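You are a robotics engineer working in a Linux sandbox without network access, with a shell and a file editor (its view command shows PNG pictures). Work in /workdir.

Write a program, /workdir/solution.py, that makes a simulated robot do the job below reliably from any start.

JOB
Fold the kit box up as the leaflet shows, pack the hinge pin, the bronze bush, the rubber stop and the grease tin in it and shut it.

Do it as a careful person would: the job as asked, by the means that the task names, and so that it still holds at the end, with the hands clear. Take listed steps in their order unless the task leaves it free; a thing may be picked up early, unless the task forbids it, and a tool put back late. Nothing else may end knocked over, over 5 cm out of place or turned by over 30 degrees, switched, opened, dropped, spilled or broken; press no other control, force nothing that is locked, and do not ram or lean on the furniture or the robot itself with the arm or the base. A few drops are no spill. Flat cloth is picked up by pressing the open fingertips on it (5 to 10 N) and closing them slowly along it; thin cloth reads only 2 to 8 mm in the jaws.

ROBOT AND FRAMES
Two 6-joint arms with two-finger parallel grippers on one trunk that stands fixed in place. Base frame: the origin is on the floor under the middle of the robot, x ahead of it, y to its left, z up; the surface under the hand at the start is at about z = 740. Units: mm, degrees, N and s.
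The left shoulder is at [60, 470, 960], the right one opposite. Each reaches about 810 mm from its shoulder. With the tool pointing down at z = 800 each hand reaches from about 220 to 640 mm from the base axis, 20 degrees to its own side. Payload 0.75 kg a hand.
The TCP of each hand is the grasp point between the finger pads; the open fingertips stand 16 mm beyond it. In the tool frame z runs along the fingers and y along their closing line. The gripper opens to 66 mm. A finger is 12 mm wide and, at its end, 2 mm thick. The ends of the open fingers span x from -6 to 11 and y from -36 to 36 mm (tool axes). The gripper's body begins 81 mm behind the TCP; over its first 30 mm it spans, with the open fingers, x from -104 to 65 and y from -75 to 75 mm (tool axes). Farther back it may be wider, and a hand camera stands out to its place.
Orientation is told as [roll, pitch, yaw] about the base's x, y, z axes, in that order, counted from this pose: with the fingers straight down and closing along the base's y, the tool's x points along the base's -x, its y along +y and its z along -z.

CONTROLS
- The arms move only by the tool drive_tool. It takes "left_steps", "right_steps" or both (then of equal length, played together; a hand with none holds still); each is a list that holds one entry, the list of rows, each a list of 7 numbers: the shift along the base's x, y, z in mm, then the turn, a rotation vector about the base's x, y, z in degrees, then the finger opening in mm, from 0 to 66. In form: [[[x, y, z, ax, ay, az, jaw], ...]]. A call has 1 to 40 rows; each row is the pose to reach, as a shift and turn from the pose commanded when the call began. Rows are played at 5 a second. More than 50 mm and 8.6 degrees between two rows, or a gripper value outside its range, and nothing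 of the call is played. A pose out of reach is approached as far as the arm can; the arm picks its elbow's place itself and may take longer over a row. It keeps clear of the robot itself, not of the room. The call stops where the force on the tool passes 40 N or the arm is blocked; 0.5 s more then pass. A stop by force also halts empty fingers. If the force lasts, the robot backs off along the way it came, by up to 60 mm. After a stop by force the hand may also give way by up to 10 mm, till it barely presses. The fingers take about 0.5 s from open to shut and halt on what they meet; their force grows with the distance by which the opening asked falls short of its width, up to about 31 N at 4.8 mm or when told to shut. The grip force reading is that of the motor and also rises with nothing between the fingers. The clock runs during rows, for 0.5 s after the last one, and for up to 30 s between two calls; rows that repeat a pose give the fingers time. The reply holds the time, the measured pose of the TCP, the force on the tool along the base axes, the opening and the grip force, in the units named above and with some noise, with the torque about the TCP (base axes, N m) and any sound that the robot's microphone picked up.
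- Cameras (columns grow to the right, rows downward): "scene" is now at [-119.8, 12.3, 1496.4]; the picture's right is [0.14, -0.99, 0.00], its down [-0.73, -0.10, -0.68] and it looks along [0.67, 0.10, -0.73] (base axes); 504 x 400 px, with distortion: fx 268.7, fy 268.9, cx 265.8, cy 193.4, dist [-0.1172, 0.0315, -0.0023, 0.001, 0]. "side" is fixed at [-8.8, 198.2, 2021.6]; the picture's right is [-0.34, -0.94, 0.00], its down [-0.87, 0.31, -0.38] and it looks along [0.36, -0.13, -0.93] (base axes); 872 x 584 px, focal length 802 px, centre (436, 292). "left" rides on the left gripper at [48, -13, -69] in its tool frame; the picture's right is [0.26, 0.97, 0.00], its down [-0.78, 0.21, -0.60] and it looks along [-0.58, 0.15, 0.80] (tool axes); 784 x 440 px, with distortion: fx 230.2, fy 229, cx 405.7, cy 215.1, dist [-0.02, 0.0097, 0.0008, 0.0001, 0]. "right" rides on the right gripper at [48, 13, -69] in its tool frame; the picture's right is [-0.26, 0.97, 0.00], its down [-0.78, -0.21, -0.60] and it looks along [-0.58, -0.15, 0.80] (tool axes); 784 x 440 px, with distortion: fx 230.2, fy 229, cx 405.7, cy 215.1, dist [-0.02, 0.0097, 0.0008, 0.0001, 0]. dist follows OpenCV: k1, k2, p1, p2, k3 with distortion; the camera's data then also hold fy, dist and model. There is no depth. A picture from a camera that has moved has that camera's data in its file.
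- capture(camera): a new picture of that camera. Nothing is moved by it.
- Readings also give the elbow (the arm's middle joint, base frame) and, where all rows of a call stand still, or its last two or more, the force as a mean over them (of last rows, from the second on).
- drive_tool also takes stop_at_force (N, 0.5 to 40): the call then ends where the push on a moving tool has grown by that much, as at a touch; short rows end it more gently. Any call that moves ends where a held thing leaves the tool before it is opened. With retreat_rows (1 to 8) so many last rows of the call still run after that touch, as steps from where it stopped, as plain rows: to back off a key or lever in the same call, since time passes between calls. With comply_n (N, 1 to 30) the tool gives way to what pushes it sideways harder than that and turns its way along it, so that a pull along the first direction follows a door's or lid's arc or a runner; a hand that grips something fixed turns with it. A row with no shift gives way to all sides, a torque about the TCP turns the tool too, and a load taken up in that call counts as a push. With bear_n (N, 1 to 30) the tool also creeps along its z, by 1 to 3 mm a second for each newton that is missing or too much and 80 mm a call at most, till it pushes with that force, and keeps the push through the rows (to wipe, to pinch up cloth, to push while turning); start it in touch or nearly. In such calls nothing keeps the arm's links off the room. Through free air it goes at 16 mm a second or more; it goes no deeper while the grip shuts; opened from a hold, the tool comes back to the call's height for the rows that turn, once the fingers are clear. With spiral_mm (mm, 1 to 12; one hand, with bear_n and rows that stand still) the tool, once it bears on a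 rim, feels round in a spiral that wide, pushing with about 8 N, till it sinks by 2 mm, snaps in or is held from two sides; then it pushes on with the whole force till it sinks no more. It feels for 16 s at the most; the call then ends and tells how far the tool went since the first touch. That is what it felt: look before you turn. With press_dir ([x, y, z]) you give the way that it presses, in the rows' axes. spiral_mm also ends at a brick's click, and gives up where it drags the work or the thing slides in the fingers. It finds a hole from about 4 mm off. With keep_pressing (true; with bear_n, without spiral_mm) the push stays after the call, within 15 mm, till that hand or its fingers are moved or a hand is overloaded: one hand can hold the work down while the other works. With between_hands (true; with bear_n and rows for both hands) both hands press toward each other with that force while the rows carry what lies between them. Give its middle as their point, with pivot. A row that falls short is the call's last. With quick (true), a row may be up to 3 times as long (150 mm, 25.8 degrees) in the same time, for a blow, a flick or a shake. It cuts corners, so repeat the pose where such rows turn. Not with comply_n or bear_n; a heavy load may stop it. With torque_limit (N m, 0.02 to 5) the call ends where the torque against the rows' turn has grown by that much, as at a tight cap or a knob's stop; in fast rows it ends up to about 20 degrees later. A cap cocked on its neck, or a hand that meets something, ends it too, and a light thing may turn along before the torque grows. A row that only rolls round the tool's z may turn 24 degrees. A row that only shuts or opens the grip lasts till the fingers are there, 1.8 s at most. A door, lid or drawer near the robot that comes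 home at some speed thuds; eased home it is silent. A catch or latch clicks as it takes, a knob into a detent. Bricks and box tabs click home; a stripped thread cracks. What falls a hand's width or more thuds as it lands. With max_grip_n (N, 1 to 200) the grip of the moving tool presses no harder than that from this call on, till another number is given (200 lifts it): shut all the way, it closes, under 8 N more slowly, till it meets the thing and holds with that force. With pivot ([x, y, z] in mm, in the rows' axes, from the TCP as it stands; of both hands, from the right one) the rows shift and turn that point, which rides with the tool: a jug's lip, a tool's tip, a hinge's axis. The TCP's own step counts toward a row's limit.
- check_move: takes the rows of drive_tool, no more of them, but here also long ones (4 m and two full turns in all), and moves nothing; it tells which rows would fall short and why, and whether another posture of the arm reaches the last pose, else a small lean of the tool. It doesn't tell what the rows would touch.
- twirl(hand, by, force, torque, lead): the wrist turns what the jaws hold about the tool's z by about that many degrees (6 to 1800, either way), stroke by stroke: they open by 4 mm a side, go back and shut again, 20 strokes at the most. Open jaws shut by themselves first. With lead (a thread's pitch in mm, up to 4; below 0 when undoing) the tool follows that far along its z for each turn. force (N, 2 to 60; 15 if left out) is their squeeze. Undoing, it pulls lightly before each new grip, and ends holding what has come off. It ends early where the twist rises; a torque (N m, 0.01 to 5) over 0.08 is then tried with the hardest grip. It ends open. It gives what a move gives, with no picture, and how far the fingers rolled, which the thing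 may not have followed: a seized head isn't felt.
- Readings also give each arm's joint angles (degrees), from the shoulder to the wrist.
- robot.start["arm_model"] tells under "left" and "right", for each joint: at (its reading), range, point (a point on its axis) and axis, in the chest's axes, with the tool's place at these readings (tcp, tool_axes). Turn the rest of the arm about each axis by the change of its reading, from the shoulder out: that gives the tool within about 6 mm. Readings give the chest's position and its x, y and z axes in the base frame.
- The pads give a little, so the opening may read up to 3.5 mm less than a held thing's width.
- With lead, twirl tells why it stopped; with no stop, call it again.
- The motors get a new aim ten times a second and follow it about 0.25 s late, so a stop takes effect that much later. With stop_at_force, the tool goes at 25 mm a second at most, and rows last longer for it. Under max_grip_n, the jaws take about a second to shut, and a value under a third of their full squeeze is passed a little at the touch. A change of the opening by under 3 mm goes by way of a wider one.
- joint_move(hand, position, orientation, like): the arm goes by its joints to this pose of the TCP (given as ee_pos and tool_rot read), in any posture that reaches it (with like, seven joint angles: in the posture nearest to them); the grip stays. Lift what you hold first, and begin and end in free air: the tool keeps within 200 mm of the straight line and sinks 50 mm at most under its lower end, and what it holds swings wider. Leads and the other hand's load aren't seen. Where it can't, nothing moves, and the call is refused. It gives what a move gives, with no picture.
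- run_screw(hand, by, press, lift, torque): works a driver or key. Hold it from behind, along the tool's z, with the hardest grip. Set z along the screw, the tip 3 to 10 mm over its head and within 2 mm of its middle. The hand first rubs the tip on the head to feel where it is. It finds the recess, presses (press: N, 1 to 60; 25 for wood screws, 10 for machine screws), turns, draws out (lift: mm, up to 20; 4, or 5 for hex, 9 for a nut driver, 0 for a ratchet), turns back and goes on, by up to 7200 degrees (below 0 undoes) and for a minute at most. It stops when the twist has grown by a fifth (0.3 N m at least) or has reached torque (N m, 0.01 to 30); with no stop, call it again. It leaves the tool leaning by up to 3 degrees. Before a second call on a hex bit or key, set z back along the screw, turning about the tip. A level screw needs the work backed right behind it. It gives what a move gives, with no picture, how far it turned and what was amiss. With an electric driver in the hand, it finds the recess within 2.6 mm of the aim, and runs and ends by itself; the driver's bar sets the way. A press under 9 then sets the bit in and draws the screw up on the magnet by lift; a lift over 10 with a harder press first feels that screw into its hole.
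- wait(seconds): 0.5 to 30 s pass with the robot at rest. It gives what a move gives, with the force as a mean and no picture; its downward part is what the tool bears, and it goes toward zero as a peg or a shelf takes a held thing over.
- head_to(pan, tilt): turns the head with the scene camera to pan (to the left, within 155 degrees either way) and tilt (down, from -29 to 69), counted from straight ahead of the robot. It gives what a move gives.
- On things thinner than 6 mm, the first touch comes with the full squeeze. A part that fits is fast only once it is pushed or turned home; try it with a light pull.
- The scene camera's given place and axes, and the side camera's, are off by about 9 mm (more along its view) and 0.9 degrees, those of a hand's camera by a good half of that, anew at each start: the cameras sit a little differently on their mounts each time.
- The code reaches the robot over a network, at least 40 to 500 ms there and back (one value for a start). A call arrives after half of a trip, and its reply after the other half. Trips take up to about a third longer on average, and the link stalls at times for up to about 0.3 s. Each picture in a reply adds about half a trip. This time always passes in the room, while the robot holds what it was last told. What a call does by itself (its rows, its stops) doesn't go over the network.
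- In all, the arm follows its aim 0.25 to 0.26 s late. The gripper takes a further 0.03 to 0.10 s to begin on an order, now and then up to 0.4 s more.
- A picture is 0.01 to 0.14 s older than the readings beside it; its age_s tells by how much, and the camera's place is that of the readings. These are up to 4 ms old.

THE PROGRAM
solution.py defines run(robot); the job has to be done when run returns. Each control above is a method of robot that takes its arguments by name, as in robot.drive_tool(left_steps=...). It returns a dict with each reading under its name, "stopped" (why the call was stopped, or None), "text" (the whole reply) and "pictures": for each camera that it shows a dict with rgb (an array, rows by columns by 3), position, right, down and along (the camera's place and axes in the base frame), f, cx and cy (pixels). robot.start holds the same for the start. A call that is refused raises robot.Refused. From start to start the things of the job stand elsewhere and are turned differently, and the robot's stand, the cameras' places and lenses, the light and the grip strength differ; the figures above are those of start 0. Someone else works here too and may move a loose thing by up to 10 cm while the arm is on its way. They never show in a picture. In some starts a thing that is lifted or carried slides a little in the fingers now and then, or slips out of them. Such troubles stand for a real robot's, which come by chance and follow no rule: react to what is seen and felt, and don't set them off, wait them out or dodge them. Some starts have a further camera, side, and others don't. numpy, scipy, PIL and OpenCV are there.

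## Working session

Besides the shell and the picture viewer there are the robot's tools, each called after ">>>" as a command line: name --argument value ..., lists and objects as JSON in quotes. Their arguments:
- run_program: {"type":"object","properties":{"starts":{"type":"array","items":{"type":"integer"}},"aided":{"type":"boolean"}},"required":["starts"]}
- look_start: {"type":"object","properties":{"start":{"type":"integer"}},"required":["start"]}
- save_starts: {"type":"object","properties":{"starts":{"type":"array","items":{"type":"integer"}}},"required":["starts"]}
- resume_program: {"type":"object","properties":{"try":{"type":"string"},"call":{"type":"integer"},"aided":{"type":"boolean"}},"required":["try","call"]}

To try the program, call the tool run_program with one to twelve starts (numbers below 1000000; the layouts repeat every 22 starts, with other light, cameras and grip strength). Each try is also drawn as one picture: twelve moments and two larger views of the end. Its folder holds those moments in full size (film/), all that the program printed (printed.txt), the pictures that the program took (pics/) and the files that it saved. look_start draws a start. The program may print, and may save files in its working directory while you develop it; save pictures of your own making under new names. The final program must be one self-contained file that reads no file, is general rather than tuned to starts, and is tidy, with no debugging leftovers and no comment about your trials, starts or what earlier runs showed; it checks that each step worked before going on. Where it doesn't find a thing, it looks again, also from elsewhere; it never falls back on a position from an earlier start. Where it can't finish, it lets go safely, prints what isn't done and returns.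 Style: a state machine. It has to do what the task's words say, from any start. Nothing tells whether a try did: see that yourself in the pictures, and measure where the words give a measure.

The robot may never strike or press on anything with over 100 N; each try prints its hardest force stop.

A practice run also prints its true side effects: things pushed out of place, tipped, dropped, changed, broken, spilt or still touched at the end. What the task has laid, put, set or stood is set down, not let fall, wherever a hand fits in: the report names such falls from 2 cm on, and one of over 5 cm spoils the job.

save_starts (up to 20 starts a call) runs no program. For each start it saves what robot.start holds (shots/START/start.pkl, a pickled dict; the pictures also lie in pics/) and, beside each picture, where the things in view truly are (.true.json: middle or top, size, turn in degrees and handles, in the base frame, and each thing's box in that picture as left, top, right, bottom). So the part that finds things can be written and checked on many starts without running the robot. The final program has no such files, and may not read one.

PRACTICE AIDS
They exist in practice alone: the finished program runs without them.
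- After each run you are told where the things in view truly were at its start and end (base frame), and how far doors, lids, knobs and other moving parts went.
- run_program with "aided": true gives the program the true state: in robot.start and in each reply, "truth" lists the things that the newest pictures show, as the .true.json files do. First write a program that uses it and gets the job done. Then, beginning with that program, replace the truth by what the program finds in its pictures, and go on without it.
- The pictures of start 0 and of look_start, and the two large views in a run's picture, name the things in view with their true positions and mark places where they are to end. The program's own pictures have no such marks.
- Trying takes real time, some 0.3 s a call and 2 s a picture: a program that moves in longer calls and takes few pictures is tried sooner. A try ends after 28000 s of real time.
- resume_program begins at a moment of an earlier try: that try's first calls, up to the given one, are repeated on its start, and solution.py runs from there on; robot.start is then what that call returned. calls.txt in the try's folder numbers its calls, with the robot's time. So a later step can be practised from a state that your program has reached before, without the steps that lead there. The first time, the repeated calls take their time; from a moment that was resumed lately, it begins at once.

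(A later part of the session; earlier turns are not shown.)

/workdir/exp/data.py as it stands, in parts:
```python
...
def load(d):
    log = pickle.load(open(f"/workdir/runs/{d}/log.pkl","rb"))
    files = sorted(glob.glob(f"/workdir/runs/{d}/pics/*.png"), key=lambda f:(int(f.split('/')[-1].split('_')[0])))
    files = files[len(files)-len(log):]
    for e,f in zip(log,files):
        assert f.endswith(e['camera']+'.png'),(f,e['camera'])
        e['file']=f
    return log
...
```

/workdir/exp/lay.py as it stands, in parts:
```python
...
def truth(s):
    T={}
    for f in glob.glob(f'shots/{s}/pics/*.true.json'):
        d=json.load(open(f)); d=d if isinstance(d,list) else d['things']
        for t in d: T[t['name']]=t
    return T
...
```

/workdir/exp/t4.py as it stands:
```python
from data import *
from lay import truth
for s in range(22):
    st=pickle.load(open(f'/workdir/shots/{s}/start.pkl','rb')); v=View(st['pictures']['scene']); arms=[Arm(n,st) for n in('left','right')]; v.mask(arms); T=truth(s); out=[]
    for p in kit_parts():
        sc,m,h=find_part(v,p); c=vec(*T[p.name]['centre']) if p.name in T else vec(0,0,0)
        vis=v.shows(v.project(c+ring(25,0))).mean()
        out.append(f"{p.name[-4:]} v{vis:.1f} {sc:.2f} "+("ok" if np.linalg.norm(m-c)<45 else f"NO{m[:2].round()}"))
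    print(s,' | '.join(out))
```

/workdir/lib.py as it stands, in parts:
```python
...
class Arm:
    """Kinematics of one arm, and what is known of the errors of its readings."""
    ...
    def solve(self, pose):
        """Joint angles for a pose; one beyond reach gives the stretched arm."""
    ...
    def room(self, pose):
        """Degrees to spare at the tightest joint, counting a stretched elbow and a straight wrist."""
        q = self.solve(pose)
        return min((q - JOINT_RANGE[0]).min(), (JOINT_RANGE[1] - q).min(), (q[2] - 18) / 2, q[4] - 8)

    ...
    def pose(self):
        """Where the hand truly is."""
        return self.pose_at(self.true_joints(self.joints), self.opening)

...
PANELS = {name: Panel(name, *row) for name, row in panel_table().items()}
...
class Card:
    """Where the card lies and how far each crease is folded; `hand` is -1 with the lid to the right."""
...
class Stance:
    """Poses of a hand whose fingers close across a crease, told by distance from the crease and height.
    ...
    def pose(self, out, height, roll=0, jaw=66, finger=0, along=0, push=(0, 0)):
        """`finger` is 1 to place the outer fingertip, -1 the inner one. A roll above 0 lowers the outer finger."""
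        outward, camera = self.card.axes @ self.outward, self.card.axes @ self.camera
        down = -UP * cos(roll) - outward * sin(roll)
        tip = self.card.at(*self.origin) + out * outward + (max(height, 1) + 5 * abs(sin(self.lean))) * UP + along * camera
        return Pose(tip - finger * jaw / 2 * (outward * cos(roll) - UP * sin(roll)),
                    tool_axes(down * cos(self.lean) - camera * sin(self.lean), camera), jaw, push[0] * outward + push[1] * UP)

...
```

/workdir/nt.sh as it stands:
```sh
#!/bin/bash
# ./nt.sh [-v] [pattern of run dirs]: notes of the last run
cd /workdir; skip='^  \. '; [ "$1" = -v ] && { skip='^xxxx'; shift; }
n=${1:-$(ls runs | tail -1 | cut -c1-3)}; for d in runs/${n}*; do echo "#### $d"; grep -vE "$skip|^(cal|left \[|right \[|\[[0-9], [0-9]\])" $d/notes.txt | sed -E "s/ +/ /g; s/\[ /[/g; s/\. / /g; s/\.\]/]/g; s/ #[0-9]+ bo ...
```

```bash
cd /workdir && sed -i "s#glob.glob(f'shots#glob.glob(f'/workdir/shots#" exp/lay.py && cd exp && python3 t3.py | cut -c1-170; python3 t4.py | sed -E 's/ +/ /g; s/v1.0 //g; s/ ok//g'
```

```text
050_start32 0  pin 0.96/0.52[252. 104.] -2,-6,+2 | bush 0.70/0.32 -1,-0 | stop 0.97/0.56[ 254. -211.] +3,-2,+0 |  tin 0.95/0.44 -1,-0 0.8
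050_start32 61  pin 0.99/0.51[250. 156.] +6,-5,+0 | bush 0.64/0.59[530.  19.] +4,-0 | stop 0.57/0.58[324.  98.] -96,-80,+48 |  tin 0.94/0.29 -1,+2 0.8
    hand 52  pin 0.99/0.49 -2,-2,+1
    hand 54 bush 0.96/0.00 -6,-1
    hand 56 bush 0.96/0.00 -3,-1
    hand 58 stop 0.88/0.40 +3,-2,-0
    hand 60  tin 0.89/0.06 -1,-1
050_start0 0  pin 0.98/0.51[308.   9.] +1,-6,+1 | bush 0.76/0.29 +1,-1 | stop 0.79/0.45 -1,+2,-3 |  tin 0.97/0.37 -1,-1 0.8
    hand 2  pin 0.98/0.23 +1,-7,+3
    hand 4 stop 0.87/0.44 +4,+2,+3
050_start5 0  pin 0.77/0.43 -3,-4,-1 | bush 0.79/0.35 +0,+1 | stop 0.94/0.51[230. -64.] +0,-4,-1 |  tin 0.96/0.34 +2,-2 0.8
050_start21 0  pin 0.97/0.63[ 606. -246.] -2,-5,+2 | bush 0.82/0.30 -3,+1 | stop 0.96/0.53[ 229. -527.] -0,+4,+1 |  tin 0.94/0.37 +0,+1 0.8
    hand 2 stop 0.98/0.43 +3,-0,+2
050_start2 0  pin 0.95/0.44 -2,-9,+1 | bush 0.75/0.35 +0,-1 | stop 0.97/0.58[239.  67.] -4,+1,-1 |  tin 0.97/0.34 -1,+1 0.8
    hand 2 stop 0.86/0.38 +3,+4,+12
    hand 4  tin 0.93/0.06 +1,-2
050_start16 0  pin 0.96/0.41 -2,-9,+2 | bush 0.76/0.32 -3,-2 | stop 0.97/0.57[242. 331.] -1,-1,+0 |  tin 0.96/0.40 -1,-1 0.8
    hand 2 bush 0.95/0.01 +2,-3
0 pin 0.97 | bush v0.0 0.30 NO[ 332. -127.] | stop 0.77 | tin 0.96
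1 pin 0.95 | bush 0.72 | stop 0.85 | tin 0.95
2 pin 0.93 | bush 0.76 | stop 0.97 | tin 0.96
3 pin v0.5 0.54 NO[253. 382.] | bush 0.83 | stop 0.94 | tin 0.97
4 pin 0.96 | bush 0.81 | stop 0.98 | tin 0.96
5 pin v0.0 0.46 NO[ 215. -179.] | bush 0.76 | stop v0.5 0.40 NO[455. 455.] | tin 0.95
6 pin 0.98 | bush v0.8 0.70 | stop 0.98 | tin 0.97
7 pin 0.89 | bush 0.70 | stop 0.95 | tin v0.3 0.36
8 pin 0.98 | bush 0.70 | stop 0.96 | tin 0.93
9 pin 0.67 | bush 0.79 | stop 0.93 | tin v0.0 0.36 NO[ 272. -342.]
10 pin 0.97 | bush v0.0 0.29 NO[294. 60.] | stop 0.97 | tin 0.95
11 pin 0.74 | bush 0.80 | stop 0.93 | tin 0.97
12 pin 0.96 | bush 0.72 | stop 0.94 | tin 0.93
13 pin 0.99 | bush 0.77 | stop 0.97 | tin 0.97
14 pin 0.72 | bush v0.0 0.32 NO[312. 235.] | stop 0.94 | tin v0.0 0.33 NO[ 513. -438.]
15 pin 0.97 | bush v0.0 0.28 NO[ 342. -136.] | stop 0.94 | tin v0.0 0.37 NO[ 494. -469.]
16 pin 0.96 | bush 0.74 | stop 0.97 | tin 0.91
17 pin v0.3 0.40 NO[577. -56.] | bush 0.83 | stop 0.92 | tin 0.97
18 pin 0.95 | bush 0.76 | stop 0.95 | tin 0.94
19 pin 0.97 | bush v0.8 0.67 | stop 0.93 | tin v0.0 0.36 NO[ 384. -293.]
20 pin 0.92 | bush 0.73 | stop 0.93 | tin 0.93
21 pin 0.96 | bush 0.81 | stop 0.97 | tin 0.71
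```

```bash
cd /workdir/exp && sed -e 's/^        if bad or.*/        if ex and "lo" in tag: print(tag,{n:round(card[n]) for n in ex},end=" ")/' t2.py > t2b.py && python3 t2b.py 050_start0 050_start5 050_start21 050_start32; cat dry.py; cd ..; for s in 0 5 21; do ./nt.sh -v 050_start$s | grep -A1 dh | grep -v '^--' | cut -c1-60 | paste - - ; done
```

```text
### 050_start0
fasilo0 {'far side': 13} fasilo1 {'far side': 19} nesilo0 {'near side': 19} nesilo1 {'near side': 32} inlo0 {'inner': 2} inlo1 {'inner': 12} fawilo0 {'far wing': 14} newilo0 {'near wing': 26} fllo0 {'flap': 25} [-0.6 -0.1 -0. ] [0.4 0.3 0.1]
### 050_start5
fasilo0 {'far side': 3} fasilo1 {'far side': 10} fasilo2 {'far side': 17} nesilo0 {'near side': 21} nesilo1 {'near side': 32} inlo0 {'inner': 14} fawilo0 {'far wing': 15} newilo0 {'near wing': 24} fllo0 {'flap': 23} [-0.2  0.1  0.2] [0.4 0.4 0.1]
### 050_start21
fasilo0 {'far side': 11} fasilo1 {'far side': 17} nesilo0 {'near side': 16} nesilo1 {'near side': 24} inlo0 {'inner': 12} fawilo0 {'far wing': 16} newilo0 {'near wing': 24} fllo0 {'flap': 22} [-0.1  0.2  0. ] [0.3 0.3 0.1]
### 050_start32
fasilo0 {'far side': 15} fasilo1 {'far side': 21} nesilo0 {'near side': 19} nesilo1 {'near side': 29} inlo0 {'inner': 11} fawilo0 {'far wing': 12} fawilo1 {'far wing': 26} newilo0 {'near wing': 25} fllo0 {'flap': 24} frwalo0 {'front': 43, 'rim': 4, 'inner': 28} frwalo0 {'front': 23, 'rim': 55, 'inner': 22} frwalo0 {'front': 89, 'rim': 58, 'inner': 116} [-0.4 -0.   0. ] [0.6 0.6 0.1]
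"""Kinematic dry run: reach and clearances per state. usage: dry.py START [-v]"""
import sys; sys.path.insert(0,'.'); sys.path.insert(0,'exp')
import lib, time
from lib import *
from lay import truth,tcard
lib.note=lambda *a:None
W={}
def play(s,tracks,**o):
    for i in range(max(map(len,tracks.values()))):
        for a,t in tracks.items():
            a.goal=p=t[min(i,len(t)-1)]; q=a.solve(p); jump=np.abs(q-a.joints).max(); a.aim=a.joints=q; a.opening=max(p.jaw,20)
            body=hand_points(p)[1]; g=gaps_to_card(body,j.card); ends=[x.goal for x in s.arms]
            for k,v in (('room',a.room(p)),('jump',40-jump),('plinth',gap_to_plinth(p)),('table',body[:,2].min()-TABLE),('card',min(g.values())),('hands',gap_between(*ends)-10 if np.linalg.norm(ends[0].tip-ends[1].tip)<350 else 99)):
                if v<W.get(k,(1e9,))[0]: W[k]=(round(v),a.name[0],((p.tip-j.card.at(0,0,0))@j.card.axes).round().astype(int).tolist())
Body.play=play; Body.go=lambda s,a,p:play(s,{a:[p]}); Body.wait=lambda s,t:None; Job.look=lambda s,*a:None; Job.look_at_part=Job.say=lambda *a:None; Spy.trace=lambda *a:None
after={'far side loosened':{'far side':18},'near side loosened':{'near side':18},'inner loosened':{'inner':9},'far wing loosened':{'far wing':25},'near wing loosened':{'near wing':30},'flap loosened':{'flap':22},'near side up':{'near side':83},'far side up':{'far side':83},
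 **{f'{a} {b} ear in':{f'{a} {b} ear':90} for a in('near','far') for b in('front','back')},'front wall locked':{'front':90,'rim':90,'inner':90,'near side':90,'far side':90},'near wing in':{'near wing':95},'far wing in':{'far wing':95},'back wall up and flap in':{'back':44,'flap':52}}
V_='-v' in sys.argv
for n in [int(a) for a in sys.argv[1:] if a.isdigit()]:
    class R:
        start=pickle.load(open(f'shots/{n}/start.pkl','rb')); Refused=Exception
    j=Job(Spy(R())); T=truth(n); j.card=tcard(T); j.lid_arm,j.front_arm=j.body.arms[::j.card.hand]; j.frame_error=(0,0,0); lib.SPY.true=T; true_parts(j,j.parts)
    for a in j.body.arms: a.goal=watching(a); a.joints=a.solve(a.goal)
    for s in work_states(j):
        k=0
        while not s.reached() and k<(5 if 'room' in s.goal else 1):
            k+=1; W.clear(); t=time.time()
            try:
                if V_ or 'room' in s.goal or 'packed' in s.goal: s.act()
                else: j.bring_to_place()
                j.card.state[:]=j.card.folded(after.get(s.goal,{})).state
                if W: j.watch()
            except Trouble as e: print(n,s.goal,e)
            bad=[f"{k} {v[0]} {v[1]}{v[2]}" for k,v in W.items() if v[0]<(3 if k=='room' else 10)]
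            if bad or 'room' in s.goal: print(n,s.goal,*bad)
  6.0 |+2 -13 dh-3.1 F26 |+2 -8 dh-2.3 F24 43.7	== fasilo0@77  408,-52,-4 
  4.0 |+3 -13 dh-2.9 F26 |+1 -6 dh-2.2 F25 43.9	== fasilo1@109  406,-52,-6 
  0.0 |+4 -12 dh-3.9 F23 |-2 -12 dh-3.7 F22 54.7	== nesilo0@126  408,-50,-6 
  0.0 |+4 -12 dh-3.7 F23 |-6 -12 dh-3.5 F22 47.1	== nesilo1@141  409,-49,-4 
  0.0 |+2 -18 dh-3.6 F24 |+2 -6 dh-2.1 F27 35.5	== inlo0@174  410,-47,-4 
  0.0 |+5 -15 dh-3.0 F25 |+5 -8 dh-2.4 F26 54.7	== inlo1@191  414,-45,-4 inner=10
  0.0 |+4 -20 dh-3.2 F25 |+2 -13 dh-2.3 F23 37.1	== fawilo0@206  417,-45,-3 fw=12
  0.0 |+4 -20 dh-3.5 F26 |+1 -20 dh-3.6 F26 53.0	== newilo0@225  420,-47,-3 nw=25
  0.0 |+4 -21 dh-3.0 F27 |+4 -16 dh-2.7 F28 51.4	== fllo0@241  422,-50,-3 flap=24
  12.0 |+3 -13 dh-3.0 F24 |-2 -6 dh-2.5 F22 36.8	== fasilo0@39  421,53,179 
  8.0 |+4 -11 dh-2.9 F24 |+2 -6 dh-2.2 F22 36.8	== fasilo1@92  420,52,-179 
  6.0 |+5 -11 dh-3.1 F23 |+1 -5 dh-2.2 F22 44.1	== fasilo2@110  419,55,-178 
  0.0 |+4 -12 dh-3.5 F26 |0 -12 dh-3.7 F27 54.9	== nesilo0@128  424,51,-178 
  0.0 |+5 -11 dh-3.7 F22 |-4 -10 dh-3.5 F22 45.8	== nesilo1@143  431,48,-178 
  0.0 |+3 -17 dh-3.2 F24 |+3 -13 dh-2.9 F25 55.3	== inlo0@158  435,46,-178 inner=12
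  0.0 |+4 -20 dh-3.2 F23 |+3 -15 dh-2.7 F23 36.8	== fawilo0@173  437,44,-179 fw=15
  0.0 |+5 -19 dh-3.0 F19 |+2 -14 dh-2.7 F19 48.3	== newilo0@191  442,48,-179 nw=22
  0.0 |+4 -21 dh-2.8 F17 |+4 -18 dh-2.6 F20 51.4	== fllo0@208  423,59,180 flap=23 ns=31
  10.0 |+2 -13 dh-3.0 F25 |+2 -8 dh-2.3 F24 37.6	== fasilo0@56  424,-59,-1 
  8.0 |+4 -12 dh-3.2 F25 |+2 -5 dh-2.3 F23 45.2	== fasilo1@92  421,-61,-3 
  0.0 |+4 -12 dh-3.4 F27 |+4 -3 dh-2.6 F28 51.5	== nesilo0@112  420,-58,-4 
  0.0 |+6 -10 dh-3.3 F30 |+5 0 dh-2.5 F31 46.5	== nesilo1@128  419,-54,-4 
  0.0 |+3 -17 dh-3.4 F24 |+2 -10 dh-2.7 F25 53.5	== inlo0@143  422,-50,-4 inner=9 rim=2
  0.0 |+4 -20 dh-3.3 F25 |+2 -14 dh-2.4 F24 37.3	== fawilo0@159  424,-49,-3 fw=13
  0.0 |+6 -19 dh-3.2 F29 |+3 -14 dh-3.0 F28 51.2	== newilo0@177  426,-51,-3 nw=24
  0.0 |+5 -20 dh-2.9 F25 |+5 -16 dh-2.6 F27 51.8	== fllo0@193  428,-50,-3 flap=23
```

```bash
cd /workdir/exp && python3 - <<'E'
from data import *
st=pickle.load(open('/workdir/shots/0/start.pkl','rb')); R=Arm('right',st); Lf=Arm('left',st)
for name,arm,along,cam in (("far side",R,-60,-V),("far wing",Lf,30,V)):
  for pl in ((412,-52,0),(414,-52,4),(412,-52,-4),(425,-40,0),(400,-65,0),(400,-40,0),(425,-65,0)):
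    c=Card(*pl,1); start=PANELS[name].depth-62; out=[]
    for lean in (0,4,8,12,16,20):
        s=Stance(c,name,along,cam,lean); out.append('/'.join(f"{arm.room(s.pose(start,-15,r,66,-1)):.0f}" for r in (3,-20,-36)))
    s=Stance(c,name,along,cam,4); print(name,pl,*out,arm.solve(s.pose(start,-15,3,66,-1)).round(),arm.solve(s.pose(start,-15,-36,66,-1)).round())
E
```

```text
far side (412, -52, 0) 0/19/24 4/21/21 7/23/15 10/24/10 12/20/4 13/16/-2 [ 36.  66.  39.   5.  76. -55.] [ 46.  45.  86. -50.  29.  -4.]
far side (414, -52, 4) -9/18/23 -1/20/19 3/21/13 6/22/7 8/22/2 10/19/-4 [ 36.  71.  28.   5.  81. -58.] [ 46.  45.  85. -48.  27. -10.]
far side (412, -52, -4) 4/20/24 8/22/24 10/24/18 12/23/12 14/18/6 16/14/1 [ 36.  62.  45.   5.  72. -52.] [ 47.  44.  87. -52.  32.   1.]
far side (425, -40, 0) -9/16/21 -9/18/23 0/19/17 4/21/11 7/22/5 9/19/-0 [ 36.  79.  11.   5.  90. -54.] [ 46.  47.  81. -47.  31.  -9.]
far side (400, -65, 0) 7/22/25 10/24/19 12/26/14 14/21/8 15/17/3 17/14/-3 [ 36.  60.  50.   5.  70. -56.] [ 46.  42.  92. -55.  27.   0.]
far side (400, -40, 0) 1/19/24 5/21/22 8/23/17 11/24/11 12/19/5 14/16/-1 [ 38.  65.  41.   5.  75. -53.] [ 48.  45.  86. -51.  30.  -2.]
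far side (425, -65, 0) -2/19/24 3/21/20 6/22/14 9/24/8 10/20/3 12/17/-3 [ 34.  67.  36.   5.  77. -57.] [ 44.  45.  86. -50.  28.  -6.]
far wing (412, -52, 0) 15/28/20 17/24/14 18/20/9 19/16/3 20/13/-1 21/11/-3 [ 32.  53.  64.   6.  63. -61.] [ 42.  38. 102. -64.  22.   7.]
far wing (414, -52, 4) 18/29/22 20/24/17 21/19/12 23/14/7 24/10/3 24/7/1 [ 32.  50.  71.   6.  60. -57.] [ 43.  36. 104. -66.  25.  14.]
far wing (412, -52, -4) 11/26/17 13/26/12 14/22/6 15/19/0 16/16/-5 17/15/-5 [ 31.  57.  56.   5.  68. -65.] [ 40.  39.  98. -60.  20.  -2.]
far wing (425, -40, 0) 14/27/18 16/25/13 17/20/7 18/17/2 19/14/-3 20/12/-4 [ 30.  54.  62.   5.  65. -63.] [ 39.  38. 101. -64.  21.   5.]
far wing (400, -65, 0) 16/28/21 17/25/15 19/20/10 20/16/5 21/12/0 22/10/-2 [ 33.  53.  65.   6.  63. -59.] [ 44.  38. 101. -64.  23.   9.]
far wing (400, -40, 0) 18/27/18 20/22/13 21/18/8 22/14/3 23/11/-0 24/9/-1 [ 31.  50.  71.   6.  60. -62.] [ 42.  36. 106. -70.  21.  13.]
far wing (425, -65, 0) 11/25/21 13/26/15 14/23/10 16/19/4 17/15/-1 18/13/-5 [ 32.  57.  56.   5.  67. -60.] [ 42.  40.  97. -59.  23.   1.]
```

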